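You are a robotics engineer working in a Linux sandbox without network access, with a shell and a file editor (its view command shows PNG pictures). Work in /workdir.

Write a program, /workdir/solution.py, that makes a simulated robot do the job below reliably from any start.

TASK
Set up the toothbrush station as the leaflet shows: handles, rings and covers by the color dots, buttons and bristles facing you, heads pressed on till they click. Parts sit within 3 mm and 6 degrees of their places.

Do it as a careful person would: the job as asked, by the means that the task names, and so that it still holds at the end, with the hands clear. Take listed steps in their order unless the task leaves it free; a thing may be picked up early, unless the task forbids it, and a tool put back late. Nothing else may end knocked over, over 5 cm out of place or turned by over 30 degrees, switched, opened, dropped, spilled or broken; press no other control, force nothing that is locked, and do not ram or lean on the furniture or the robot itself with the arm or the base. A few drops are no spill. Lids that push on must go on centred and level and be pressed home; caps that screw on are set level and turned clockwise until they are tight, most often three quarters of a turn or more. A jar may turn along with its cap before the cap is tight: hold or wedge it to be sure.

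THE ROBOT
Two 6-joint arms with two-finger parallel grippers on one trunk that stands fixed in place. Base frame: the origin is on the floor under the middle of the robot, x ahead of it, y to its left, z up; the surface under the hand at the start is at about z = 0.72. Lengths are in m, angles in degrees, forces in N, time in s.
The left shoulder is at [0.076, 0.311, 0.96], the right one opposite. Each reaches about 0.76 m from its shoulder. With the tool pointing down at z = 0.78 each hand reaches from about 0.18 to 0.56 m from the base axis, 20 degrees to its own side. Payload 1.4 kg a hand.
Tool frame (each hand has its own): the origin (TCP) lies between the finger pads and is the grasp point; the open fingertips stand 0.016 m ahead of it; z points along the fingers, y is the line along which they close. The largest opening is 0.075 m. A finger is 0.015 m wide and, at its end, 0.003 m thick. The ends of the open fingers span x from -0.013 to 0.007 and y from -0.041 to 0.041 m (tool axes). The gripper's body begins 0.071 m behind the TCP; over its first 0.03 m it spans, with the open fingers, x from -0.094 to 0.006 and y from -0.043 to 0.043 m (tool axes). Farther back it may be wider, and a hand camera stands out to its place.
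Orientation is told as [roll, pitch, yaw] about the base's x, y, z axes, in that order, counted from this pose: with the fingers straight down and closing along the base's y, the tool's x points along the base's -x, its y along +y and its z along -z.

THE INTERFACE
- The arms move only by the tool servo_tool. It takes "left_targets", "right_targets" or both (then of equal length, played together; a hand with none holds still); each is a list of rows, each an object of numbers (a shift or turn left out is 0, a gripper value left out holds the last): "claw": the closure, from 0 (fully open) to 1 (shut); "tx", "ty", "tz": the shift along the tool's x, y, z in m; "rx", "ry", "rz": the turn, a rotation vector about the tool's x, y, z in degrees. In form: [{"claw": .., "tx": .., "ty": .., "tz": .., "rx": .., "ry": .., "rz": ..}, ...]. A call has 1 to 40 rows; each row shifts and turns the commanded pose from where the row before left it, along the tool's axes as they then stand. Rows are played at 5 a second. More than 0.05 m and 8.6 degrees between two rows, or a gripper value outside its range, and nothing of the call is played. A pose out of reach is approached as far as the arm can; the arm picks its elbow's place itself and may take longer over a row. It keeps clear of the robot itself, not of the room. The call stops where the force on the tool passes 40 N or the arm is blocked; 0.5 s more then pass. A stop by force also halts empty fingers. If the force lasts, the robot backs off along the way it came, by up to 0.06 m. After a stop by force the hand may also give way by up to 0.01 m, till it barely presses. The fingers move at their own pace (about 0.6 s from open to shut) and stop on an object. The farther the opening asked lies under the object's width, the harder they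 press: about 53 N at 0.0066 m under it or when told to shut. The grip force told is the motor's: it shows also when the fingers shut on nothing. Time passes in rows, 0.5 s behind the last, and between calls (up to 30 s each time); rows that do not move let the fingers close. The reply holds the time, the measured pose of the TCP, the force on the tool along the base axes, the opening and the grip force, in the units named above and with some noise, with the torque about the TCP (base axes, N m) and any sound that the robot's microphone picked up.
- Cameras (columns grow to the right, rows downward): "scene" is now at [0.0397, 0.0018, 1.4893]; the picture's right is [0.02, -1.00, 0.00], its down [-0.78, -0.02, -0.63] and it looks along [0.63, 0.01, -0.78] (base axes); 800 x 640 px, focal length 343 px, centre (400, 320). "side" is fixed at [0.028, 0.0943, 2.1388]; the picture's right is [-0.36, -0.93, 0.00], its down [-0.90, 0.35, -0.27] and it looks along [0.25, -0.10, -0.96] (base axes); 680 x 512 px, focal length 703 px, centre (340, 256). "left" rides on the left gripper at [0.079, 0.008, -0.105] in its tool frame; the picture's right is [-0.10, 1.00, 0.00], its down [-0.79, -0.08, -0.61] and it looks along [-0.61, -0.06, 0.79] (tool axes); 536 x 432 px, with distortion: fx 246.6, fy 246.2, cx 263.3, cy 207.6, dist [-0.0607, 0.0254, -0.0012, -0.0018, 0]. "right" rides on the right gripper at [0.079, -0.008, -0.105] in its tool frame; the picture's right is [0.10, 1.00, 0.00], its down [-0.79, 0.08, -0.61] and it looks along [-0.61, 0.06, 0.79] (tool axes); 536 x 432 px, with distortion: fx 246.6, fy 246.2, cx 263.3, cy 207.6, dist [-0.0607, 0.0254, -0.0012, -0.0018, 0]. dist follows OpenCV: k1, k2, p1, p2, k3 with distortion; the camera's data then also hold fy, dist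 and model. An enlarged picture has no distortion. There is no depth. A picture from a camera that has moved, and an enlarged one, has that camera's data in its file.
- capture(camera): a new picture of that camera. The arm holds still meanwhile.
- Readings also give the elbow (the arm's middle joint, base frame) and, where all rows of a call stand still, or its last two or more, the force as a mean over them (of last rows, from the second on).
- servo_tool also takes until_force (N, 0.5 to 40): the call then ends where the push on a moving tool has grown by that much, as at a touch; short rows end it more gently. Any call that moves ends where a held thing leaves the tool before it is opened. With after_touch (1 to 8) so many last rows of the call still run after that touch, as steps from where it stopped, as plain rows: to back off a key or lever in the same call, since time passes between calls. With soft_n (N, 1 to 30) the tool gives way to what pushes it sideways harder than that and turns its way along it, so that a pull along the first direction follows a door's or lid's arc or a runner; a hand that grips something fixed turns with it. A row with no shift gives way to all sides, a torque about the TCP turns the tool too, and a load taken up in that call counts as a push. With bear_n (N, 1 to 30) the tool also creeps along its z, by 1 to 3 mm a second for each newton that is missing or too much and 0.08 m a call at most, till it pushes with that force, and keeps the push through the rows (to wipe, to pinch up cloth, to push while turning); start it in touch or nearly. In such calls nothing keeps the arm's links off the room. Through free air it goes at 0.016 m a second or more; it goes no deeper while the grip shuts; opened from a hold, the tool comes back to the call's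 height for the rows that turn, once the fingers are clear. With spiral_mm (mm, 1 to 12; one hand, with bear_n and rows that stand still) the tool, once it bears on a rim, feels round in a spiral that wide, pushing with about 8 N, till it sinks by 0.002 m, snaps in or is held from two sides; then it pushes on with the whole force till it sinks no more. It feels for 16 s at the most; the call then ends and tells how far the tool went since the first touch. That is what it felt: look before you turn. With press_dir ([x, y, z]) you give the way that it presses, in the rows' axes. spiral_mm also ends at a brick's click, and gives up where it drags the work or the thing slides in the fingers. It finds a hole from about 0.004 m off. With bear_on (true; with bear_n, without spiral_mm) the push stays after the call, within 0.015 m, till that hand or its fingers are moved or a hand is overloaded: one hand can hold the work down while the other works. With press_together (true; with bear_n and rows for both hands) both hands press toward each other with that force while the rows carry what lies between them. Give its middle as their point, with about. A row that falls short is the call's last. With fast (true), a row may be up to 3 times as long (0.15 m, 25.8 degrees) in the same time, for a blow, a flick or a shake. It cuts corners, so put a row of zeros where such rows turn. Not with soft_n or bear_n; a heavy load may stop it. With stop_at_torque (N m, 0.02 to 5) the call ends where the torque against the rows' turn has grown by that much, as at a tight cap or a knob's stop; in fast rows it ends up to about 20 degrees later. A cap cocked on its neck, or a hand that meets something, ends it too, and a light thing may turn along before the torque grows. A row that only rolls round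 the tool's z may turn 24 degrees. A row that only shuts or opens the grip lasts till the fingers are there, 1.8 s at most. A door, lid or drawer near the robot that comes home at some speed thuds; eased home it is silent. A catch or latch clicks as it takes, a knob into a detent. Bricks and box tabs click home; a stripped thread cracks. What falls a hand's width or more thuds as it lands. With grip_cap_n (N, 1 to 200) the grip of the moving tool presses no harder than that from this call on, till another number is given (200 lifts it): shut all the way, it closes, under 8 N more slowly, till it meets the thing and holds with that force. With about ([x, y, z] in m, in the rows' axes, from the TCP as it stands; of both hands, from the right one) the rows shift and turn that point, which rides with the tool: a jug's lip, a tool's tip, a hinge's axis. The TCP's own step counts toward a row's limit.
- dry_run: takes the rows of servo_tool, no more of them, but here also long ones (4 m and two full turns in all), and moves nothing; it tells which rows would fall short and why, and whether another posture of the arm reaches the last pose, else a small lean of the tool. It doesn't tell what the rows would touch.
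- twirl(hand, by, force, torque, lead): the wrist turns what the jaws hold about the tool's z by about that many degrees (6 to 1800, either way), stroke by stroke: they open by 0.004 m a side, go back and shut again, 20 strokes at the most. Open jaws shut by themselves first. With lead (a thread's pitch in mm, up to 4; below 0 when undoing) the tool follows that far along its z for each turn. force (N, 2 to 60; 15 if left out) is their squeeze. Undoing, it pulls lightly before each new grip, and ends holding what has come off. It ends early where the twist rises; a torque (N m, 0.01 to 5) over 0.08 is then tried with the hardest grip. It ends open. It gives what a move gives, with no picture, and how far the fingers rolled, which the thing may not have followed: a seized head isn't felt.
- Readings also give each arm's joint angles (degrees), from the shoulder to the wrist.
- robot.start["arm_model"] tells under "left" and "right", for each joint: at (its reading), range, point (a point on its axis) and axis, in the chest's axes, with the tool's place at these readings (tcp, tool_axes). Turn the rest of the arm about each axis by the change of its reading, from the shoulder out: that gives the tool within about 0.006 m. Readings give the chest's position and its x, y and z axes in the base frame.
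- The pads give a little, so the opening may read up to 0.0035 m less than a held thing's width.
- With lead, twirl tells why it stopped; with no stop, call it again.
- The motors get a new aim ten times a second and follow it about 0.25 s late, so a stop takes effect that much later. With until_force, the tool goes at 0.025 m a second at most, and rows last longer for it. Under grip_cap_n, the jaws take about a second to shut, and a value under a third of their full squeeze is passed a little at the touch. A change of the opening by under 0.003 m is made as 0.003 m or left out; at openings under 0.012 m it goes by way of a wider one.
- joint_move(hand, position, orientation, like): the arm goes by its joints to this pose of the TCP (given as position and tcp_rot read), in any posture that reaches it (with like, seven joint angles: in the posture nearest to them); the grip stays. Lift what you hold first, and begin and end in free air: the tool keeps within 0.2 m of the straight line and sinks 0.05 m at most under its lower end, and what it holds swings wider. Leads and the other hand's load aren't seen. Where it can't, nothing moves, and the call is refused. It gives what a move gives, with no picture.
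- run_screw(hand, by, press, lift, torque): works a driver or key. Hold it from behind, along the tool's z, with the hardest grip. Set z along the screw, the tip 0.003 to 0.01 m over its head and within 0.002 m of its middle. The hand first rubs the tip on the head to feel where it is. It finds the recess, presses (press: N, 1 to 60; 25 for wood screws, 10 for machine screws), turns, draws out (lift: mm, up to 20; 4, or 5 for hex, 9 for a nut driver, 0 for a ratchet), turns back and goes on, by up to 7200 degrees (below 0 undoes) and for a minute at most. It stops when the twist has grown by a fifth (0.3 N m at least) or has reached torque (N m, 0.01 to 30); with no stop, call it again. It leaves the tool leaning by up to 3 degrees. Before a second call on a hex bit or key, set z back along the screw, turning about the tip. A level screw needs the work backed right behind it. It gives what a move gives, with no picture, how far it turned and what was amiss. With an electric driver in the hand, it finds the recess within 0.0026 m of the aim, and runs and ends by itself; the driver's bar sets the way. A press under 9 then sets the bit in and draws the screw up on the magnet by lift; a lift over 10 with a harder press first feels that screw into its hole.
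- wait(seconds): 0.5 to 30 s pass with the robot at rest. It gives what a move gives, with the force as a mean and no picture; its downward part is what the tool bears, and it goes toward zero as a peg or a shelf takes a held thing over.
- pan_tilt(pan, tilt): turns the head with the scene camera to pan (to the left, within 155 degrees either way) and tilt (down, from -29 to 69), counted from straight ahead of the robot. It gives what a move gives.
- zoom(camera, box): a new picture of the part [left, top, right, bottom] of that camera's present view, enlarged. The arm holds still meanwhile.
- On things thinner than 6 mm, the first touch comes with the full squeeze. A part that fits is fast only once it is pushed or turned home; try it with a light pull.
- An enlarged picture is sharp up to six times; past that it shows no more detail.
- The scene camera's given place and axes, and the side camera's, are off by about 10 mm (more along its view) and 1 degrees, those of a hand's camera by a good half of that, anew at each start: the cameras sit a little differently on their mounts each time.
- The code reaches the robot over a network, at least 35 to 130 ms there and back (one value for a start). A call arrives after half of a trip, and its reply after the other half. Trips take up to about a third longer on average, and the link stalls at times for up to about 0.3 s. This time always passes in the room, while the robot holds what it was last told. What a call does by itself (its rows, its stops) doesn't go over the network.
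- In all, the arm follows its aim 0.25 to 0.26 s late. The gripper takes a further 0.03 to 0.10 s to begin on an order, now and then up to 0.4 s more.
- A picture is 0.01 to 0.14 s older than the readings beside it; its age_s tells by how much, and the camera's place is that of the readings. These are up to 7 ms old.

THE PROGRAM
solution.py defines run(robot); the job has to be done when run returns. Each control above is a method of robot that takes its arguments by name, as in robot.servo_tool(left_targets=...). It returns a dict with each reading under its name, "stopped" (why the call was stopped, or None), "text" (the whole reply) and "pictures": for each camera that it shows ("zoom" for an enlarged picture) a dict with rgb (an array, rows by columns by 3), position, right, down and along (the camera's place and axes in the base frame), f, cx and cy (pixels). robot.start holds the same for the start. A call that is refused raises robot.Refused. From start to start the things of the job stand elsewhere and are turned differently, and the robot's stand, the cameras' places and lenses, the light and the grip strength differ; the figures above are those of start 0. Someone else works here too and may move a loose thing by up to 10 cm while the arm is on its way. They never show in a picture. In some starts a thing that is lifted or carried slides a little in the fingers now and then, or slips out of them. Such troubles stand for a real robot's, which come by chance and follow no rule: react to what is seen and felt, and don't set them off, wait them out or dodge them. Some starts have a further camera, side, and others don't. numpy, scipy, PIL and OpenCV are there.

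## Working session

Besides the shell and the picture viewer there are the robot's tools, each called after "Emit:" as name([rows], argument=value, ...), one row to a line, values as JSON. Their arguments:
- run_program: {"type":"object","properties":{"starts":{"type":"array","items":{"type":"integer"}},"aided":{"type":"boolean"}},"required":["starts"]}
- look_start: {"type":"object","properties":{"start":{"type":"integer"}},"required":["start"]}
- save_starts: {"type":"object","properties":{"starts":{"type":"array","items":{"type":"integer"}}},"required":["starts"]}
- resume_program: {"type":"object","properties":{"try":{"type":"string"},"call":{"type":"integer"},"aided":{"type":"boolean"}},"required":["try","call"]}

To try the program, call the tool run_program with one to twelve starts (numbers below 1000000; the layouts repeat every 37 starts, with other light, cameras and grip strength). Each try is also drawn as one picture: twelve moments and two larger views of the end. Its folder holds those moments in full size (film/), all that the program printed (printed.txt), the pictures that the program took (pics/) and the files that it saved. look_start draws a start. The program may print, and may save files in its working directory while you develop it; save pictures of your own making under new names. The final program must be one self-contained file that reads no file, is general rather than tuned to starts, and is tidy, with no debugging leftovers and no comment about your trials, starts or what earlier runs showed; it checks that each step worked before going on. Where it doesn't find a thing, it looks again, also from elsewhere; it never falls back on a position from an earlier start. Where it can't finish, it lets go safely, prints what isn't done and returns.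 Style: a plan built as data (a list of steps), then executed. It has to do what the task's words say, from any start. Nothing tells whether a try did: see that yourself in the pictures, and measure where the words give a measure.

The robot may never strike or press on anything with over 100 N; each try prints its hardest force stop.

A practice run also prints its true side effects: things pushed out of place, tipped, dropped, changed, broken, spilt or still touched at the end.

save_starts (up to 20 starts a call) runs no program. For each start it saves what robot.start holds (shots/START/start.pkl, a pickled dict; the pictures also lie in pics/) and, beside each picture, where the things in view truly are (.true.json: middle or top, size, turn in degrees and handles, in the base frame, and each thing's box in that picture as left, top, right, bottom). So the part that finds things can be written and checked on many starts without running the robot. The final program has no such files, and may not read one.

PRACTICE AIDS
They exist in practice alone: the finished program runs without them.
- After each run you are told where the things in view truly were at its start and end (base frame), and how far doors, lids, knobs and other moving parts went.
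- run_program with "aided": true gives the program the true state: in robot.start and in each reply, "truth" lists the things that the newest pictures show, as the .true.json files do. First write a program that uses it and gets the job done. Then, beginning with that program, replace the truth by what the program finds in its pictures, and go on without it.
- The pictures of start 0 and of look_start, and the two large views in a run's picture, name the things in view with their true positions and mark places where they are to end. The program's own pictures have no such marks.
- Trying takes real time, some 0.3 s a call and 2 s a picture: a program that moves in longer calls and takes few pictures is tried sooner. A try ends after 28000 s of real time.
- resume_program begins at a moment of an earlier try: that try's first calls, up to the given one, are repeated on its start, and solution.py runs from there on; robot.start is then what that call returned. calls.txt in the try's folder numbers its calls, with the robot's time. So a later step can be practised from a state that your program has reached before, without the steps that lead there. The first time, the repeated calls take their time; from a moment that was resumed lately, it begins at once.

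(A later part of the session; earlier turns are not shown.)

```bash
cd /workdir && cat src/60_scene.py
```

```text
# ---------------------------------------------------------------- what stands where

TABLE_HEIGHT = 720.0
HEAD_AIMS = ((0, 62), (0, 45), (25, 55), (-25, 55))
MAT = ((-100.5, 196), (-396, 396))
SUPPORTS = ((0.0, (-65, 65), (-130, 130)), (MAT_Z, (-104, 200), (-400, 400)), (TABLE_Z, (-999, 999), (-999, 999)))
MAT_HALVES = [corners((-130, 330), ys, (TABLE_Z, 20)) for ys in ((20, 480), (-480, -20))]
TABLE_HALVES = [corners((-170, 560), ys, (TABLE_Z, 20)) for ys in ((0, 620), (-620, 0))]
HEADINGS = turn(Z, np.arange(0, 360, 15))
RESTS = {"upright": pose()[None], "lying": HEADINGS @ turn(Y, 90),
         "leaning": HEADINGS @ turn(Y, 45), "upside down": turn(X, 180)[None]}
# For each way to rest: the doubt of height, tilt and heading, and how much less likely it is.
REST_DOUBTS = {"upright": (1, 0.7, 0, 0), "lying": (1, 3, 8, 0.08),
               "leaning": (5, 12, 12, 0.15), "upside down": (1, 0.7, 0, 0.12)}
LEAFLET_LEAN = turn(Y, 29)
WELL_SHOWN = 0.68


def fixtures():
    """The table with its basket, the mat, the station and the leaflet (origin at its foot)."""
    basket = (101, 388), (-603, -420), (TABLE_Z, 24)
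    table = Frame(pieces=[block("wood", (-162, 578), (-600, 600), (-70, TABLE_Z), edges=False),
                          block("paper", *basket, edges=False)],
                  solids=[box((-165, 600), (-620, 620), (-120, TABLE_Z), slack=4), box(*basket)])
    mat = Frame(pieces=[block("mat", *MAT, (MAT_Z - 0.1, MAT_Z))],
                solids=[box(*SUPPORTS[1][1:], (-60, MAT_Z), slack=4)])
    station = Frame(pieces=station_pieces(), solids=[box(*SUPPORTS[0][1:], (-60, 0), slack=3)])
    sheet = corners((0, 0.1), (-211, 211), (0, 307))
    leaflet = Frame(shift(230, 0, TABLE_Z), pieces=[Piece("paper", apply(LEAFLET_LEAN, sheet))],
                    solids=[box((-1, 60), (-214, 214), (0, 310)).moved(LEAFLET_LEAN)])
    return table, mat, station, leaflet


class Scene:
    """The robot's picture of the table, and the ways to keep it true."""

    def __init__(self, robot):
        self.robot = robot
        self.arms = [Arm(robot, name) for name in SIDES]
        self.table, self.mat, self.station, self.leaflet = self.fixtures = fixtures()
        self.stands = []
        self.parts = [Part(sort, colour) for sort in KINDS for colour in
                      (BRUSH_COLOURS if sort in ("handle", "ring", "cover") else [None] * (4 if sort == "head" else 1))]
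        self.head, self.dots = Frame(), {}
        self.lenses = {arm.name: arm.lens for arm in self.arms}
        self.cameras = {"scene": self.head} | {arm.name: arm.camera for arm in self.arms}
        self.gains = dict.fromkeys(self.cameras, np.ones(3, np.float32))
        self.stand_at(shift(-350, 0, TABLE_Z - TABLE_HEIGHT))

    def stand_at(self, base):
        self.base = base
        for arm in self.arms:
            arm.base = base
            arm.refresh()

    def seen(self):
        return [part for part in self.parts if part.state != "unseen"]

    def bodies(self):
        """Everything that shows in pictures."""
        limbs = [limb for arm in self.arms for limb in arm.links + arm.fingers if limb.pieces]
        return [*self.fixtures, *self.seen(), *limbs]

    def obstacles(self, arm, but=()):
        things = [thing for thing in (*self.fixtures, *self.stands, *self.seen()) if thing not in but]
        return [solid for thing in things for solid in thing.placed_solids()] + arm.trunk()

    def other(self, arm):
        return next(other for other in self.arms if other is not arm)

    def holder(self):
        return next((arm for arm in self.arms if arm.held), None)

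    def view_of(self, camera, picture):
        return View(balanced(picture["rgb"], self.gains[camera]), picture["f"],
                    (picture["cx"] - 0.5, picture["cy"] - 0.5), self.cameras[camera])

    def picture(self, camera, points=None, margin=12.0):
        """A picture that holds the points, as much enlarged as they allow; all the view without."""
        lens = self.lenses[camera]
        size = np.array(lens["rgb"].shape[1::-1], float)
        middle, half = size / 2, size / 2
        if points is not None:
            local = apply(inverse(self.cameras[camera].world()), points)
            depth = np.maximum(local[:, 2:], 20)
            pixels = lens["f"] * local[:, :2] / depth + (lens["cx"], lens["cy"])
            spare = margin * lens["f"] / np.median(depth)
            low, high = np.clip(pixels.min(0) - spare, 0, size), np.clip(pixels.max(0) + spare, 0, size)
            half = half * np.clip(max((high - low) / size), 1 / 6, 1)
            middle = np.clip((low + high) / 2, half, size - half)
        reply = self.robot.zoom(camera=camera, box=np.r_[middle - half, middle + half].tolist())
        return self.view_of(camera, reply["pictures"]["zoom"])

    def balance(self, camera, view):
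        """Correct a camera's colour cast by the mat's known colour."""
        evidence = Evidence(view, self.bodies())
        shown = evidence.view.image[evidence.known == COLOURS.index("mat")]
        if len(shown) > 300:
            tint = np.median(shown, 0)
            gain = np.clip(MAT_TINT * tint.mean() / tint, 0.8, 1.25).astype(np.float32)
            self.gains[camera], view.image = self.gains[camera] * gain, balanced(view.image, gain)

    @staticmethod
    def slide(body, evidence, reach):
        """Slide a body along its level to where its colours show best; returns the area that agrees."""
        anchor = body.local[:3, 3]
        offset, score, _ = evidence.match(body, reach)
        body.local = pose(body.local[:3, :3], evidence.view.on_level(evidence.view.project(anchor) + offset, anchor[2]))
        return score

    def find_station(self):
        """Find the station with the head's camera and make it the origin; False if it doesn't show."""
        for pan, tilt in HEAD_AIMS:
            self.robot.pan_tilt(pan=pan, tilt=tilt)
            self.robot.wait(seconds=0.5)
            self.lenses["scene"] = self.robot.capture(camera="scene")["pictures"]["scene"]
            told = camera_pose(self.lenses["scene"])
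            self.head.local = self.base @ told
            view = self.picture("scene")
            evidence, guesses = Evidence(view, []), []
            for yaw in range(-30, 31, 6):
                guess = Frame(turn(Z, yaw), pieces=self.station.pieces + self.mat.pieces)
                self.slide(guess, evidence, 300)
                guesses.append((self.slide(guess, evidence, 40), guess.local))
            self.head.reset(inverse(max(guesses, key=lambda guess: guess[0])[1]) @ self.head.local, 10, 1)
            self.head.doubt(10, (0, 0, 3), about=apply(inverse(self.head.local), np.zeros(3)))
            self.balance("scene", view)
            marks = [self.station, self.mat]
            fit([view], marks, [self.head], marks, 30)
            self.head.doubt(3, 0.3)
            views = [view, self.picture("scene", self.station.points())]
            if fit(views, marks, [self.head], marks, 5)[self.station][0] > 0.6:
                found = self.head.local @ inverse(told)
                level = turn(Z, heading_of(found))
                self.stand_at(shift(*self.head.local[:3, 3] - apply(level, told[:3, 3])) @ level)
                self.read_dots(views[1])
                self.find_leaflet(view)
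                return True
        return False

    def read_dots(self, view):
        spots = view.project(np.array([apply(shift(DOT_ROW, y), circle(3, 0, 12)) for y in BRUSH_PLACES]))
        colours = np.median(view.sample(spots), 1)[:, None]
        hues = cv2.cvtColor(colours, cv2.COLOR_RGB2HSV)[..., 0]
        places, choices = linear_sum_assignment(abs(wrap(hues - COLOUR_TABLE[:len(BRUSH_COLOURS), 0])))
        self.dots = {BRUSH_COLOURS[choice]: BRUSH_PLACES[place] for place, choice in zip(places, choices)}

    def find_leaflet(self, view):
        evidence = Evidence(view, [self.table, self.mat, self.station])
        for reach in (120, 30):
            self.slide(self.leaflet, evidence, reach)
        self.leaflet.doubt((15, 15, 1), (0.2, 2, 3))
        fit([view], [self.leaflet], [self.leaflet], self.fixtures, 25)

    def lay(self, part, orientation, view, pixel):
        """Put a part, turned so, on whatever lies behind a pixel, with its middle on that pixel."""
        centred = orientation @ shift(z=-part.kind.height / 2)
        part.local = centred
        above = -part.points()[:, 2].min() + part.kind.peg * (not part.touched)
        for level, xs, ys in SUPPORTS:
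            middle = view.on_level(pixel, level + above)
            if xs[0] < middle[0] < xs[1] and ys[0] < middle[1] < ys[1]:
                break
        part.local = shift(*middle) @ centred

    def best_rest(self, part, evidence, pixel, orientations, reach):
        """Lay a part near a pixel in that of the orientations which its colours speak for most."""
        guesses = []
        for orientation in orientations:
            self.lay(part, orientation, evidence.view, pixel)
            offset, score, _ = evidence.match(part, reach)
            guesses.append((score, pixel + offset, orientation))
        score, pixel, orientation = max(guesses, key=lambda guess: guess[0])
        self.lay(part, orientation, evidence.view, pixel)
        return score, pixel, orientation

    def merit(self, part, views, evidence, most=0.0):
        """Fit a part from where it is guessed to be, and rate the outcome by its outline and its colours."""
        share, length = fit(views, [part], [part], self.bodies() + [part], 6)[part]
        _, score, area = evidence.match(part)
        framed = evidence.view.contains(evidence.view.project(part.points())).all()
        note(part, share, length, score / max(area, 40), most)
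        return share * min(1, length / 40) * np.clip(score / max(most, 0.6 * area, 1), 0, 1) * (0.5 + 0.5 * framed)

    def explain(self, part, views, evidence, seed):
        """How well the part explains a patch of colour, and its likeliest pose there with its doubt."""
        kind, found = part.kind, [(0, None, None)]
        rolls = turn(Z, np.arange(0, kind.period or 1, 15))
        guesses = {rest: self.best_rest(part, evidence, seed, RESTS[rest], 8 + kind.height / 2) for rest in kind.rests}
        most = max(score for score, *_ in guesses.values())
        for rest, (score, pixel, orientation) in guesses.items():
            if score < max(40, 0.4 * most):
                continue
            self.best_rest(part, evidence, pixel, orientation @ rolls, 8)
            height, tilt, heading, rarity = REST_DOUBTS[rest]
            part.reset(part.local, (3, 3, height), (tilt, tilt, heading), about=Z * kind.height / 2)
            part.doubt(0, (0, 0, 10 * bool(kind.period)), axes=part.local)
            found.append((self.merit(part, views, evidence, most) - rarity, part.local, part.covariance))
        return max(found, key=lambda guess: guess[0])

    def explain_at_home(self, part, views, evidence):
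        """The same for a part that may be in or on its home, turned in any way."""
        found = []
        for heading, height in product(np.arange(0, part.kind.period or 1, 30), (0, 8)):
            part.reset(part.home.pose() @ turn(Z, heading) @ shift(z=height), (1.5, 1.5, 4), (4, 4, 15 * bool(part.kind.period)))
            found.append((self.merit(part, views, evidence), part.local, part.covariance))
        return max(found, key=lambda guess: guess[0])

    def find(self, alike, views, evidences):
        """Look for unseen parts that look alike, wherever their colours show."""
        found = []
        for evidence in evidences:
            found += [(*self.explain_at_home(part, views, evidence), part) for part in alike if part.touched and part.home]
            for seed in evidence.seeds(alike[0], 2 + 2 * len(alike)):
                found.append((*self.explain(alike[0], views, evidence, seed), None))
                if len(alike) == 1 and found[-1][0] > 0.7:
                    break
        taken = []
        for merit, local, covariance, owner in sorted(found, key=lambda guess: -guess[0]):
            part = owner or next((part for part in alike if part not in taken), None)
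            if merit < 0.35 or part is None:
                break
            middle = apply(local, Z * part.kind.height / 2)
            if part not in taken and all(norm(other.middle() - middle) > 20 for other in taken):
                part.local, part.covariance, part.state = local, covariance, "loose"
                part.attach(owner and owner.home.host())
                taken.append(part)
                for evidence in evidences:
                    evidence.include(part)

    def is_gone(self, part, views):
        """Whether the views show that a part is no longer there.  If it has only shifted, it is followed."""
        views = [view for view in views if view.contains(view.project(part.points()), 8).all()]
        outlines = [Outline(view, part, self.bodies()) for view in views]
        outlines = [outline for outline in outlines if len(outline.points) >= 8]
        for outline in outlines:
            outline.search(3)
        share, length = support(outlines, 2.0)
        if length < 40 or share > 0.5:
            return False
        shifted = Frame(part.world(), pieces=part.pieces)
        shifted.doubt((6, 6, 0.5), 0.5)
        others = [body for body in self.bodies() if body is not part]
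        if fit(views, [shifted], [shifted], others + [shifted], 10)[shifted][0] < 0.55:
            return True
        if norm((shifted.local - part.world())[:3, 3]) > 8:
            part.attach(None)
            part.local, part.covariance = shifted.local, shifted.covariance
        return False

    def survey(self, views, forget=True):
        """Look for the unseen parts and for loose ones that the views show to be gone.

        Returns those that were gone and don't show elsewhere; unless forgotten, they stay as they were.
        """
        gone = {part: (part.parent, part.local, part.covariance) for part in self.parts
                if part.state == "loose" and self.is_gone(part, views)}
        for part in gone:
            part.lose()
        missing = [part for part in self.parts if part.state == "unseen"]
        if missing:
            evidences = [Evidence(view, self.bodies()) for view in views]
            for _, alike in groupby(missing, lambda part: (part.sort, part.sort == "head" or part.colour)):
                self.find(list(alike), views, evidences)
        note("survey", self, views, gone, missing)
        lost = [part for part in gone if part.state == "unseen"]
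        if not forget:
            for part in lost:
                part.parent, part.local, part.covariance = gone[part]
                part.state = "loose"
        return lost

    def overview(self, regions=MAT_HALVES, forget=True):
        return self.survey([self.picture("scene", region, 0) for region in regions], forget)

    def look(self, arm, parts, points, reach, overhead=False, marks=()):
        """Correct where the hand and the parts are by new pictures.

        Returns the share of the first part's outline that they bear out; 0 if they don't match.
        """
        views = [self.picture(camera, points) for camera in [arm.name] + ["scene"] * overhead]
        free, targets, bodies = [arm.tool, *parts], [self.station, *parts, *marks], self.bodies()
        before = [(frame.local, frame.covariance) for frame in free]
        note("looking", self, arm, views, parts, marks, reach)
        outcomes = [(0.0, before)]
        for widening in (1, 3):
            for frame, (local, covariance) in zip(free, before):
                frame.local, frame.covariance = local, covariance * widening ** 2
            shares = fit(views, targets, free, bodies, reach * widening)
            note("look", views, targets, bodies, shares, free, before)
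            (share, length), (station_share, station_length) = shares[parts[0]], shares[self.station]
            if share > max(0.38, outcomes[-1][0] + 0.1) and length > 15 and (station_share > 0.5 or station_length < 60):
                outcomes.append((share, [(frame.local, frame.covariance) for frame in free]))
            if outcomes[-1][0] > WELL_SHOWN:
                break
        share, after = outcomes[-1]
        for frame, (local, covariance) in zip(free, after):
            frame.local, frame.covariance = local, covariance
        if share:
            arm.learn()
        return share

    def reconsider(self, arm, part, keep):
        """Seek a part anew with a hand's camera.  If it isn't found it is unseen, or else kept as it was."""
        before = part.parent, part.local, part.covariance
        view = self.picture(arm.name, part.middle() + corners(*[(-110, 110)] * 3))
        part.lose()
        self.survey([view], forget=False)
        if part.state == "unseen" and keep:
            (part.parent, part.local, part.covariance), part.state = before, "loose"

    def calibrate_camera(self, arm):
        """Find how the hand's camera sits on its mount, from pictures of the fingers."""
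        shots = []
        for opening in (25, 60):
            arm.grip(opening)
            arm.rest()
            tips = apply(arm.tool.world(), corners((-30, 10), (-45, 45), (-30, 20)))
            shots.append((self.picture(arm.name, tips), [Frame(finger.local, arm.tool, finger.pieces) for finger in arm.fingers]))
        for reach, doubt in ((14, (7, 0.7)), (3, (3, 0.5))):
            arm.camera.reset(arm.camera.local, *doubt)
            shares = [fit([view], fingers, [arm.camera], fingers + [arm.tool], reach) for view, fingers in shots]
        note("camera", arm, shares)
        if min(share for found in shares for share, _ in found.values()) < 0.35:
            raise Trouble(f"the {arm.name} camera doesn't show its fingers")

    def calibrate_arm(self, arm):
        """Find where the hand is, from a picture of the station."""
        view, marks, bodies = self.picture(arm.name, self.station.points(), 70), [self.station, self.mat], self.bodies()
        guess = Frame(pieces=self.station.pieces + self.mat.pieces)
        self.slide(guess, Evidence(view, arm.fingers), 80)
        arm.tool.local = inverse(guess.local) @ arm.tool.local
        prior = arm.tool.covariance
        for reach in (20, 4):
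            arm.tool.covariance = prior
            arm.tool.doubt(3, 0.3)
            shares = fit([view], marks, [arm.tool], bodies, reach)
        note("look", [view], marks, bodies, shares, [arm.tool], [(arm.tool_at(arm.joints), prior)])
        if shares[self.station][0] < 0.6:
            arm.refresh()
            return False
        arm.tool.doubt(0.3, 0.05)
        arm.learn()
        self.balance(arm.name, view)
        return True
```

```bash
cd /workdir && cat src/70_grasps.py devrun.py lg.py lk.py sm.py
```

```text
# ---------------------------------------------------------------- choosing grasps

PITCHES = np.r_[-170:50:10, 50:90:5, 90:181:10]
AROUND = np.arange(0, 360, 15)
FINGERTIP = FINGER[0, 0]
SPARE_OPENING = 14.0
LIFT, FIRST_LOOK = 36.0, 10.0
TIGHT, TIGHTEST = 2.0, -2.0
DETOUR = 14.0           # the cost of putting something down and taking it again
STEEPEST_PRESS = 36.0
SPOTS = [(x, y * side) for y in (462, 540) for x in (0, -75, 75) for side in (1, -1)]


def beyond(value, scale):
    """A cost that sets in softly where a value turns positive."""
    return (np.maximum(value, 0) / scale) ** 2


@dataclass
class Place:
    """Where a part can be put: its "home" in a hole or on a stack of parts, or aside on the table."""

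    local: np.ndarray
    stack: tuple = ()
    manner: str = "home"        # else "upright" or "lying"
    crowding: float = 0.0

    def host(self):
        return self.stack[0] if self.stack else None

    def pose(self):
        return self.host().world() @ self.local if self.stack else self.local

    def frames(self, kind):
        """The ways to turn a part there."""
        if self.manner != "lying":
            return self.pose() @ turn(Z, AROUND)
        lying = turn(Z, AROUND - AROUND % 30) @ turn(Y, 90) @ turn(Z, 12 * AROUND)
        return shift(z=kind.solids[0].half[0]) @ self.pose() @ lying @ shift(z=-kind.height / 2)

    def detours(self, part, sides):
        """The cost of what is left to do, for each side that the part is held from and each frame."""
        if self.manner == "lying":
            return 2 * DETOUR + self.crowding + abs(wrap(AROUND)) / 15 + np.zeros((len(sides), 1))
        off = abs(wrap(AROUND - sides[:, None], part.kind.period or 15))
        if self.manner == "upright":
            return np.full(off.shape, DETOUR + self.crowding + 12 * (part.sort == "head"))
        return np.where(off < 1, 0, np.inf if part.sort == "floss" else DETOUR + off / 20)

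    def takes(self, part, lenience=0.0):
        """Whether a part, as last seen, sits here as it should."""
        off = inverse(self.pose()) @ part.world()
        askew = abs(wrap(heading_of(off), part.kind.period)) if part.kind.period else 0
        return (norm(off[:2, 3]) < 2.5 + lenience and abs(off[2, 3]) < 2.5 + lenience
                and angle_between(off[:3, 2], Z) < 4.5 + lenience and askew < 3 + 2 * lenience)


@dataclass
class Grasp:
    arm: Arm
    hold: np.ndarray        # the tool's pose in the part's frame
    opening: float
    cost: float
    tools: np.ndarray       # poses that the hand goes through, taking the part and putting it


def spots_for(scene, part):
    """Free places on the table."""
    others = [solid for thing in scene.seen() if thing.state != "held" for solid in thing.placed_solids()]
    places = []
    for x, y in SPOTS:
        room = min(solid.distance(np.array([x, y, MAT_Z])) for solid in others + scene.table.solids[1:])
        for manner in ("upright", "lying")[:1 + (part.sort != "ring")] * int(room > 45):
            places.append(Place(shift(x, y, TABLE_Z), (), manner, 1 + beyond(130 - room, 40)))
    return places


def standoff(part, holds):
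    """How far back along the fingers the hand is clear of the part."""
    balls = np.vstack([solid.balls() for solid in part.solids])
    x, _, z = np.moveaxis(apply(inverse(holds), balls[:, :3]), -1, 0)
    return FINGERTIP + 8 - ((z - balls[:, 3]) * (abs(x + 8) < 22 + balls[:, 3])).min(-1)


def manners_for(part, arm):
    """Tool poses on a part from one side, their costs for each side, and the opening for each side."""
    kind = part.kind
    pitch, height, bite = np.array(list(product(PITCHES, kind.holds, kind.bites)), float).T
    manners = shift(z=height) @ aimed(0, pitch) @ shift(x=3, z=bite - FINGERTIP)
    costs = 0.06 * abs(height - kind.holds[0]) + 0.4 * (kind.bites[0] - bite)
    costs[clearance([(manners, arm.link_bunches[6])], kind.solids) < 5] = np.inf
    costs = costs[:, None] + np.where(AROUND % kind.flats == 0, 0, np.inf)
    if part.sort == "handle":
        costs[np.outer((BUTTONS[0] < height) & (height < BUTTONS[1]), abs(wrap(AROUND, 180)) > 45)] = np.inf
    widths = np.ptp(turn(Z, AROUND)[:, :3, 1] @ np.vstack([piece.points for piece in part.pieces]).T, axis=1)
    return manners, costs, widths + SPARE_OPENING


def pitch_of(holds):
    return np.degrees(np.arctan2(-holds[..., 2, 0], -holds[..., 2, 2]))


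def can_press(holds):
    return angle_between(holds[..., :3, 2], -Z) < STEEPEST_PRESS


def setting_costs(arm, part, holds):
    """How badly each hold suits setting the part in: its foot has to show, and a head be pressed."""
    eye, foot = (holds @ arm.camera.local)[..., :3, 3], inverse(holds @ arm.camera.local)[..., :3, 3]
    costs = (((pitch_of(holds) - part.kind.pitch) / 25) ** 2).clip(0, 6)
    costs += beyond(angle_between(foot, Z) - 28, 5) + beyond(35 - angle_between(eye, Z), 4)
    return costs + DETOUR * (part.sort == "head") * ~can_press(holds)


def posture_costs(arm, tools):
    joints = arm.joints_for(tools)
    margin = joint_margin(joints)
    costs = beyond(22 - margin, 9) + beyond(62 - joints[..., 2], 6) + (joints[..., 4:] - (90, 0)) ** 2 @ (1e-4, 1e-4)
    return joints, np.where(margin > 4, costs, np.inf)


def taking(tools, backs):
    """Poses that the hand passes to take a part: at it, coming in, and having lifted it."""
    return [tools, tools @ shift(z=-0.5 * backs), tools @ shift(z=-backs - FIRST_LOOK), shift(z=LIFT) @ tools]


def putting(kind, tools, backs):
    return [tools, tools @ shift(z=-0.5 * backs), tools @ shift(z=-backs), shift(z=kind.hover) @ tools]


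def passage_costs(arm, passage, openings, obstacles, costs):
    """Adds to the costs what it costs to have the hand at the poses of each passage."""
    costs = costs + np.where(passage[0][..., 2, 2] < 0.3, 0.0, np.inf)
    open_ = np.isfinite(costs)
    openings = np.broadcast_to(openings, costs.shape)[open_]
    postures, own = zip(*(posture_costs(arm, tools[open_]) for tools in passage))
    own = own[0] + 0.2 * sum(own[1:])
    for joints in postures:
        live = np.isfinite(own)
        if live.any():
            gaps = arm.gaps(joints[live], obstacles, openings[live])
            own[live] += np.where(gaps > TIGHTEST, (12 / np.maximum(gaps, TIGHT)) ** 2 + 20 * (TIGHT - gaps).clip(0), np.inf)
    costs[open_] += own
    return costs


def choose_grasp(scene, part, places, ignored=(), added=()):
    """The best way to take a part for one of the places, as if some parts were gone or solids added."""
    best = Grasp(None, None, 0, np.inf, None)
    for arm in scene.arms if places else ():
        manners, costs, openings = manners_for(part, arm)
        holds, backs = turn(Z, AROUND) @ manners[:, None], standoff(part, manners)[:, None]
        obstacles = [*scene.obstacles(arm, [*part.chain(), *ignored]), *added]
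        picking = passage_costs(arm, taking(part.world() @ holds, backs), openings, obstacles, costs)
        for place in places:
            before = picking[:, :, None] + place.detours(part, AROUND)
            if place.manner == "home":
                before += setting_costs(arm, part, manners)[:, None, None]
            sides, costs = before.argmin(1), before.min(1)
            tools = place.frames(part.kind) @ manners[:, None]
            costs = passage_costs(arm, putting(part.kind, tools, backs), openings[sides],
                                  scene.obstacles(arm, [part, *place.stack, *ignored]), np.where(costs < best.cost, costs, np.inf))
            manner, frame = np.unravel_index(np.argmin(costs), costs.shape)
            if costs[manner, frame] < best.cost:
                hold, side = holds[manner, sides[manner, frame]], sides[manner, frame]
                passed = np.array(taking(part.world() @ hold, backs[manner, 0]) + putting(part.kind, tools[manner, frame], backs[manner, 0]))
                best = Grasp(arm, hold, openings[side], costs[manner, frame], passed)
    return best


def choose_put(scene, arm, places, home):
    """The best place for the part in the hand, and the part's pose relative to that place.

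    Of spots aside, that one is best from where the part gets to its home most easily.
    """
    part, options = arm.held, []
    hold = inverse(part.local)
    side = np.degrees(np.arctan2(-hold[0, 1], hold[1, 1]))
    for place in places:
        poses = place.frames(part.kind) @ turn(Z, -side * (place.manner == "lying"))
        costs = place.detours(part, np.zeros(1))[0] + (place.manner == "home") * setting_costs(arm, part, hold)
        costs = passage_costs(arm, putting(part.kind, poses @ hold, standoff(part, hold)), arm.opening + SPARE_OPENING,
                              scene.obstacles(arm, [part, *place.stack]), costs)
        options.append((costs.min(), place, inverse(place.pose()) @ poses[np.argmin(costs)]))
    options.sort(key=lambda option: option[0])
    if home is None or options[0][1] is home:
        return options[0]

    def with_sequel(option):
        cost, place, turned = option
        there = Part(part.sort, part.colour)
        there.local = place.pose() @ turned
        return cost + min(choose_grasp(scene, there, [home], [part]).cost, 2 * DETOUR)
    return min([option for option in options if option[1] is not home][:5], key=with_sequel)


def choose_viewpoint(scene, part, random):
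    """An arm, and a pose from which its camera sees a part from near by; partly left to chance."""
    options = []
    for arm in scene.arms:
        tools = shift(*part.middle()) @ aimed(*corners(AROUND, (-20, 10, 40), (0,)).T[:2]) @ shift(z=-90)
        costs = passage_costs(arm, [tools], arm.opening, scene.obstacles(arm), random.uniform(0, 3, len(tools)))
        options.append((costs.min(), arm, tools[np.argmin(costs)]))
    cost, arm, tool = min(options, key=lambda option: option[0])
    if not np.isfinite(cost):
        raise Trouble(f"{part} is out of reach")
    return arm, tool


def find_blocker(scene, part, places, grasp, spared):
    """A loose part that had better be moved out of the way first, if there is one."""
    movable = [other for other in scene.parts if other.movable() and other is not part and other not in spared]
    if grasp.cost < DETOUR or not movable:
        return None
    freed = choose_grasp(scene, part, places, movable)
    if freed.cost + DETOUR * 0.6 >= grasp.cost:
        return None
    joints = freed.arm.joints_for(freed.tools)
    return min(movable, key=lambda other: freed.arm.gaps(joints, other.placed_solids(), freed.opening).min())


def would_be_hemmed_in(scene, part, home):
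    """Whether a part would be much harder to take once the brushes stand."""
    if part.state != "loose" or abs(part.middle()[1]) > 200:
        return False
    top = KINDS["cover"].seat + KINDS["cover"].height - HOLE_DEPTH
    brushes = [rod(13, 0, top).moved(shift(BRUSH_ROW, y)) for y in BRUSH_PLACES]
    gone = [other for other in scene.parts if other.sort in ("handle", "ring", "head", "cover")]
    return choose_grasp(scene, part, [home], gone, brushes).cost > DETOUR


"""dev: logging around main.py"""
import sys,os,time,pickle,traceback,resource; sys.path.insert(0,'/workdir')
import importlib.util
def _load(path):
    spec=importlib.util.spec_from_file_location('main',path); mod=importlib.util.module_from_spec(spec); sys.modules['main']=mod; spec.loader.exec_module(mod); return mod
import main as m
from main import *
np.set_printoptions(suppress=True,linewidth=220,precision=1)
class Spy:
    def __init__(s,robot,n=0): s.robot=robot; s.start=robot.start; s.Refused=robot.Refused; s.n=n; s.t=0; s.truth={}; s.log=[]; s.pics={}
    def __getattr__(s,name):
        if name.startswith('__'): raise AttributeError(name)
        f=getattr(s.robot,name)
        def call(**kw):
            try: r=f(**kw)
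            except s.Refused as e: s.n+=1; print(f'{s.n:4d} {s.t:5.0f}s REFUSED',name,str(e)[:200]); raise
            s.n+=1; s.t=r.get('time_s',s.t)
            s.last=r.pop('truth',[]) or []
            for t in s.last: s.truth[t['name']]=dict(t,n=s.n)
            if name=='zoom':
                os.makedirs('raw',exist_ok=True); cv2.imwrite(f'raw/{s.n:04d}.jpg',r['pictures']['zoom']['rgb'][...,::-1],[cv2.IMWRITE_JPEG_QUALITY,95,cv2.IMWRITE_JPEG_SAMPLING_FACTOR,cv2.IMWRITE_JPEG_SAMPLING_FACTOR_444])
            if r.get('heard') or r.get('stopped'): print(f'{s.n:4d} {s.t:5.0f}s EVENT heard:',r.get('heard'),'stopped:',r.get('stopped'),'widths',r.get('left_grip_width'),r.get('right_grip_width'))
            s.log.append((s.n,name,{k:v for k,v in kw.items() if 'targets' not in k},{k:v for k,v in r.items() if k not in('pictures','text')}))
            return r
        return call
G=dict(spy=None,job=None,out=None,data=[],looks=[])
_print=print
def print(*a): _print(*a,file=G['out'],flush=True)
def f(x):
    if isinstance(x,np.ndarray): return np.array2string(x,precision=1,floatmode='fixed').replace('  ',' ').replace('[ ','[')
    if isinstance(x,(float,np.floating)): return '%.1f'%x
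    if isinstance(x,Arm): return x.name
    if isinstance(x,Part): return str(x)[4:]
    return str(x)
def nm(b,S=None):
    S=S or G['job'].scene
    return f(b) if isinstance(b,Part) else 'st' if b is S.station else 'mat' if b is S.mat else 'tool' if any(b is a.tool for a in S.arms) else '?'
ARM=('error','covariance','lag','pulse_lag','command','joints','opening','reading','way_back')
def snapshot(S):
    holders=[None]+[a.tool for a in S.arms]+S.parts
    return pickle.loads(pickle.dumps(dict(base=S.base,head=S.head.local,leaflet=S.leaflet.local,dots=S.dots,gains=S.gains,stands=[(x.local,x.solids[0].__dict__) for x in S.stands],
        lenses={k:{**{a:b for a,b in v.items() if a!='rgb'},'shape':v['rgb'].shape} for k,v in S.lenses.items()},
        arms=[dict({k:getattr(a,k) for k in ARM},camera=a.camera.local,held=S.parts.index(a.held) if a.held else None,reply={k:v for k,v in a.reply.items() if k not in('pictures','text')}) for a in S.arms],
        parts=[(p.colour,p.state,p.touched,[h is p.parent for h in holders].index(True),p.local,p.covariance) for p in S.parts])))
class Still:
    Refused=KeyError
    def __init__(s,start): s.start=start
    def capture(s,camera): return {'pictures':{camera:s.start['pictures'][camera]}}
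def restore(d,robot=None):
    job=Job(Still(pickle.load(open('/workdir/shots/0/start.pkl','rb')))); S=job.scene; S.robot=robot
    S.head.local,S.leaflet.local,S.dots,S.gains=d['head'],d['leaflet'],d['dots'],d['gains']; S.stands=[Frame(l,solids=[Solid(**x)]) for l,x in d['stands']]
    S.lenses={k:dict(v,rgb=np.zeros(v['shape'],np.uint8)) for k,v in d['lenses'].items()}
    holders=[None]+[a.tool for a in S.arms]+S.parts
    for p,(c,st,t,par,l,cov) in zip(S.parts,d['parts']): p.colour,p.state,p.touched,p.parent,p.local,p.covariance=c,st,t,holders[par],l,cov
    for a,x in zip(S.arms,d['arms']):
        for k in ARM: setattr(a,k,x[k])
        a.camera.local,a.held,a.reply,a.robot=x['camera'],None if x['held'] is None else S.parts[x['held']],x['reply'],robot
    S.stand_at(d['base']); return job
def record(kind,S,views,**more):
    spy=G['spy']; cams={id(c):k for k,c in S.cameras.items()}
    G['looks'].append(dict(more,kind=kind,n=spy.n,views=[(v.n,cams[id(v.frame)],v.focal,v.centre) for v in views],state=snapshot(S),truth=dict(spy.truth)))
def note(tag,*a):
    spy=G['spy']; head=f'{spy.n:4d} {spy.t:5.0f}s'
    if not isinstance(tag,str): return
    if tag=='looking':
        S,arm,views,parts,marks,reach=a; record('look',S,views,arm=S.arms.index(arm),parts=[S.parts.index(p) for p in parts],marks=[S.parts.index(p) for p in marks],reach=reach)
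    elif tag=='look':
        views,targets,bodies,shares,free,before=a
        txt=' '.join(f'{nm(b)} {s:.2f}/{l:.0f}' for b,(s,l) in shares.items() if l>15 or b in free)
        txt+=' | '+' '.join(f'{nm(fr)} {f(to_twist(inverse(b[0])@fr.local))}' for fr,b in zip(free,before))
        print(head,'  look',txt)
    elif tag=='survey':
        S,views,gone,missing=a
        if missing:
            record('survey',S,views,missing=[S.parts.index(p) for p in missing])
            if len(missing)<15: print(head,'SURVEY','; '.join(f(p)+(f' gone from {apply((gone[p][0].world() if gone[p][0] else np.eye(4))@gone[p][1],Z*p.kind.height/2).round()}' if p in gone else '')+(f' at {p.middle().round()} tilt {angle_between(p.local[:3,2],Z):.0f}' if p.state!='unseen' else ' UNSEEN') for p in missing))
    elif tag=='settle': print(head,'    settle',f(a[0]),np.round(a[1],2).tolist())
    elif tag=='camera': print(head,'camera',a[0].name,f(to_twist(inverse(a[0].camera.local)@MOUNT(a[0]))),[round(float(s),2) for d in a[1] for s,_ in d.values()])
    elif tag=='parts':
        print(head,'base',f(to_twist(inverse(a[0].base))),'parts','; '.join(f'{f(p)} '+(f'{p.middle().round().astype(int).tolist()}'+(f' tilt {angle_between(p.local[:3,2],Z):.0f}' if p.local[2,2]<.99 else '') if p.state!='unseen' else 'UNSEEN') for p in a[0].parts if not p.kind.stand or p.state=='unseen'))
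    elif tag=='grasp':
        p,g,b=a; h=g.hold
        print(head,'GRASP',f(p),'NONE' if h is None else g.arm.name+' cost %.1f pitch %.0f side %.0f z %.0f open %.0f'%(g.cost,pitch_of(h),np.degrees(np.arctan2(-h[0,1],h[1,1])),h[2,3],g.opening),f'BLOCKED by {b}' if b else '','cpu %.0f'%time.process_time())
    elif tag=='data': G['data'].append((spy.n,a[0],a[1].name,a[1].held and a[1].held.sort,a[1].held and a[1].held.local,a[1].joints.copy(),*a[2:]))
    elif tag=='trouble': print(head,'TROUBLE',a[0],'' if isinstance(a[0],Trouble) else traceback.format_exc())
    elif tag=='placed': print(head,tag,*[f(x) for x in a]); truth(a[0])
    else: print(head,tag,*[f(x) for x in a])
def MOUNT(arm):
    s=G['spy'].start; return inverse(tool_reading(s,arm.name))@camera_pose(s['pictures'][arm.name]) if arm.name in s.get('pictures',{}) else arm.camera.local
def save(label=''):
    job,spy=G['job'],G['spy']; os.makedirs('states',exist_ok=True)
    pickle.dump(snapshot(job.scene),open(f'states/{spy.n:04d}.pkl','wb')); print(f'{spy.n:4d} {spy.t:5.0f}s == saved',label)
def begin(robot,state=None):
    G['out']=open('log.txt','w'); m.note=note; spy=G['spy']=Spy(robot,int(os.path.basename(state)[:4]) if state else 0)
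    vo=Scene.view_of
    def view_of(s,c,p): v=vo(s,c,p); v.n=spy.n; return v
    Scene.view_of=view_of
    job=G['job']=restore(pickle.load(open(state,'rb')),spy) if state else Job(spy)
    return job
def end():
    pickle.dump(G['data'],open('data.pkl','wb')); pickle.dump(G['looks'],open('looks.pkl','wb'))
    pickle.dump(G['spy'].log,open('calls.pkl','wb')); print('cpu %.0f mem %.0f'%(time.process_time(),resource.getrusage(0).ru_maxrss/1e3))
def truth(part):
    for t in G['spy'].last+[t for t in G['spy'].truth.values() if t['n']>G['spy'].n-2 and t['n']<G['spy'].n]:
        n=t['name']
        if (part.sort=='head' and 'brush head' in n or part.sort!='head' and part.sort in n and (part.colour or '') in n) and norm(np.array(t['centre'])*1e3-apply(inverse(G['job'].scene.base),part.middle()))<45: print('      truth',n,t['centre'],t['yaw'],t['tilt']); break
def final():
    S=G['job'].scene; spy=G['spy']; T={}
    if not spy.truth: return
    for y in BRUSH_PLACES:
        S.picture('scene',np.array([[BRUSH_ROW,y,135.]]))
        for t in spy.last: T[t['name'],round(t['centre'][1]*20) if 'head' in t['name'] and 'brush head' in t['name'] else 0]=t
    S.picture('scene',S.station.points())
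    for t in spy.last: T.setdefault((t['name'],0),t) if 'brush head' not in t['name'] else 0
    print('FINAL','; '.join(f"{n.split()[0]} {n.split()[-1]} z{t['centre'][2]*1e3:.0f} y{t['yaw']+90:.0f} t{t['tilt']}" for (n,_),t in sorted(T.items(),key=lambda kv:kv[0][0].split()[-1])))
def whole(robot,state=None):
    """main.run with logging; with a state it goes on from there"""
    job=begin(robot,state); m.Job=lambda r:job
    if state: job.prepare=lambda:None
    co=m.carry_out
    def carry_out(j,step):
        if step.part.state!='placed': save(f(step.part)+(' aside' if step.home is None else ''))
        co(j,step)
    m.carry_out=carry_out; m.print=lambda t: None if t.startswith('Working') else _print(t)
    try: m.run(G['spy']); final()
    except Exception: print(traceback.format_exc()); _print('CRASH',traceback.format_exc()[-400:])
    finally: end()
"""dev: compact log: python lg.py RUN [from [to]]"""
import sys,glob,re
f=glob.glob(f'/workdir/runs/{sys.argv[1]}*/log.txt')[0]; lo=int(sys.argv[2]) if len(sys.argv)>2 else 0; hi=int(sys.argv[3]) if len(sys.argv)>3 else 1e9
run=[];n=0
def flush():
    global run
    if run: print('       settle x%d'%(len(run)),re.search(r'\[.*?\]',run[0]).group(),'->',re.search(r'\[.*?\]',run[-1]).group())
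    run=[]
for l in open(f):
    l=l.rstrip(); k=re.match(r'\s*(\d+)\s+\d+s ',l)
    if k: n=int(k.group(1))
    if not lo<=n<=hi: continue
    if ' settle ' in l: run.append(l); continue
    flush()
    if k or not re.match(r'(left|right|chest|head pan)[_ ,]',l): print(re.sub(r' +',' ',l)[:230])
flush()
"""dev: replay looks/surveys: python lk.py RUN cols size n[b] ...   (b: overlay before the fit; r: raw)"""
import sys,glob,pickle,cv2,numpy as np
import devrun; from dv import *
class Run:
    def __init__(s,name):
        s.d=glob.glob(f'/workdir/runs/{name}*')[0]; s.looks=pickle.load(open(s.d+'/looks.pkl','rb'))
    def at(s,n): return min(s.looks,key=lambda l:abs(l['n']-n))
    def load(s,l):
        job=devrun.restore(l['state']); S=job.scene
        views=[View(balanced(cv2.imread(f'{s.d}/raw/{n:04d}.jpg')[...,::-1],S.gains[c]),f,ctr,S.cameras[c]) for n,c,f,ctr in l['views']]
        return job,S,views
    def redo(s,l,S,views):
        it=iter(views); S.picture=lambda *a,**k: next(it)
        parts=[S.parts[i] for i in l['parts']]
        return S.look(S.arms[l['arm']],parts,None,l['reach'],len(views)>1,[S.parts[i] for i in l['marks']])
if __name__=='__main__':
    R=Run(sys.argv[1]); cols,size=int(sys.argv[2]),int(sys.argv[3]); ims=[]
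    for a in sys.argv[4:]:
        l=R.at(int(a.rstrip('brf'))); job,S,views=R.load(l)
        if l['kind']=='look':
            T=[S.parts[i] for i in l['parts']+l['marks']]; b=T[0].local.copy()
            if 'b' not in a: r=R.redo(l,S,views); print(l['n'],T[0],'share %.2f'%r,to_twist(inverse(b)@T[0].local).round(1))
            T=T+[S.station]*('f' in a)
        else: T=S.seen()
        for v in views:
            i=np.clip(v.image,0,255).astype(np.uint8) if 'r' in a else overlay(v,T,S.bodies(),crop='f' not in a,pad=40)
            i=np.ascontiguousarray(i); cv2.putText(i,str(l['n']),(4,24),0,.8,(255,255,0),2); ims.append(i)
    fitsheet(ims,cols=cols,size=size)
"""dev: summary of runs: python sm.py PREFIX..."""
import sys,glob,re
for pre in sys.argv[1:]:
  for d in sorted(glob.glob(f'/workdir/runs/{pre}*')):
    out=[];prev=None;last=''
    try: L=open(d+'/log.txt').read().split('\n')
    except OSError: continue
    for i,l in enumerate(L):
        l=re.sub(r' +',' ',l).strip(); k=re.match(r'(\d+) \d+s (.*)',l); n,t=k.groups() if k else('',l)
        if t.startswith('placed'):
            name=re.match(r'placed (.*?) \[',t).group(1)
            if name==last: out.append(f'{n} AGAIN {name} after {lastv}')
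            last,lastv=name,t[t.index('['):]; continue
        if t.startswith('review'):
            v=[float(x) for x in re.findall(r'-?[\d.]+',t)]
            if v[0]>55 and max(map(abs,v[1:4]))<2.2 and max(map(abs,v[4:6]))<3.5: continue
        elif t.startswith('put'):
            if ' home ' in t: continue
            t=re.sub(r'\.0\b','',t)
        elif t.startswith('EVENT'):
            if 'heard: snap stopped: None' in t: continue
        elif t.startswith('FINAL'):
            P=[x.split() for x in t[6:].split('; ')]
            t='FINAL '+' '.join(p[1][:2]+':'+p[3][1:]+('/'+p[4] if int(p[4][1:])>2 else '')+(p[2] if p[1]=='head' and p[2]!='z902' else '') if p[1] in('handle','head','case') else p[0]+p[1][:3]+'/'+p[4] for p in P if len(p)==5 and (p[1] in('handle','head','case') or int(p[4][1:])>2))
        elif not re.match(r'TROUBLE|SURVEY|REFUSED|Traceback|\w*Error|cpu',t): continue
        if t!=prev: out.append(f'{n} {t[:150]}')
        prev=t
    print('==',d.split('/')[-1]); print('\n'.join(out[:22]+(['...']+out[-3:] if len(out)>25 else out[22:])))
```

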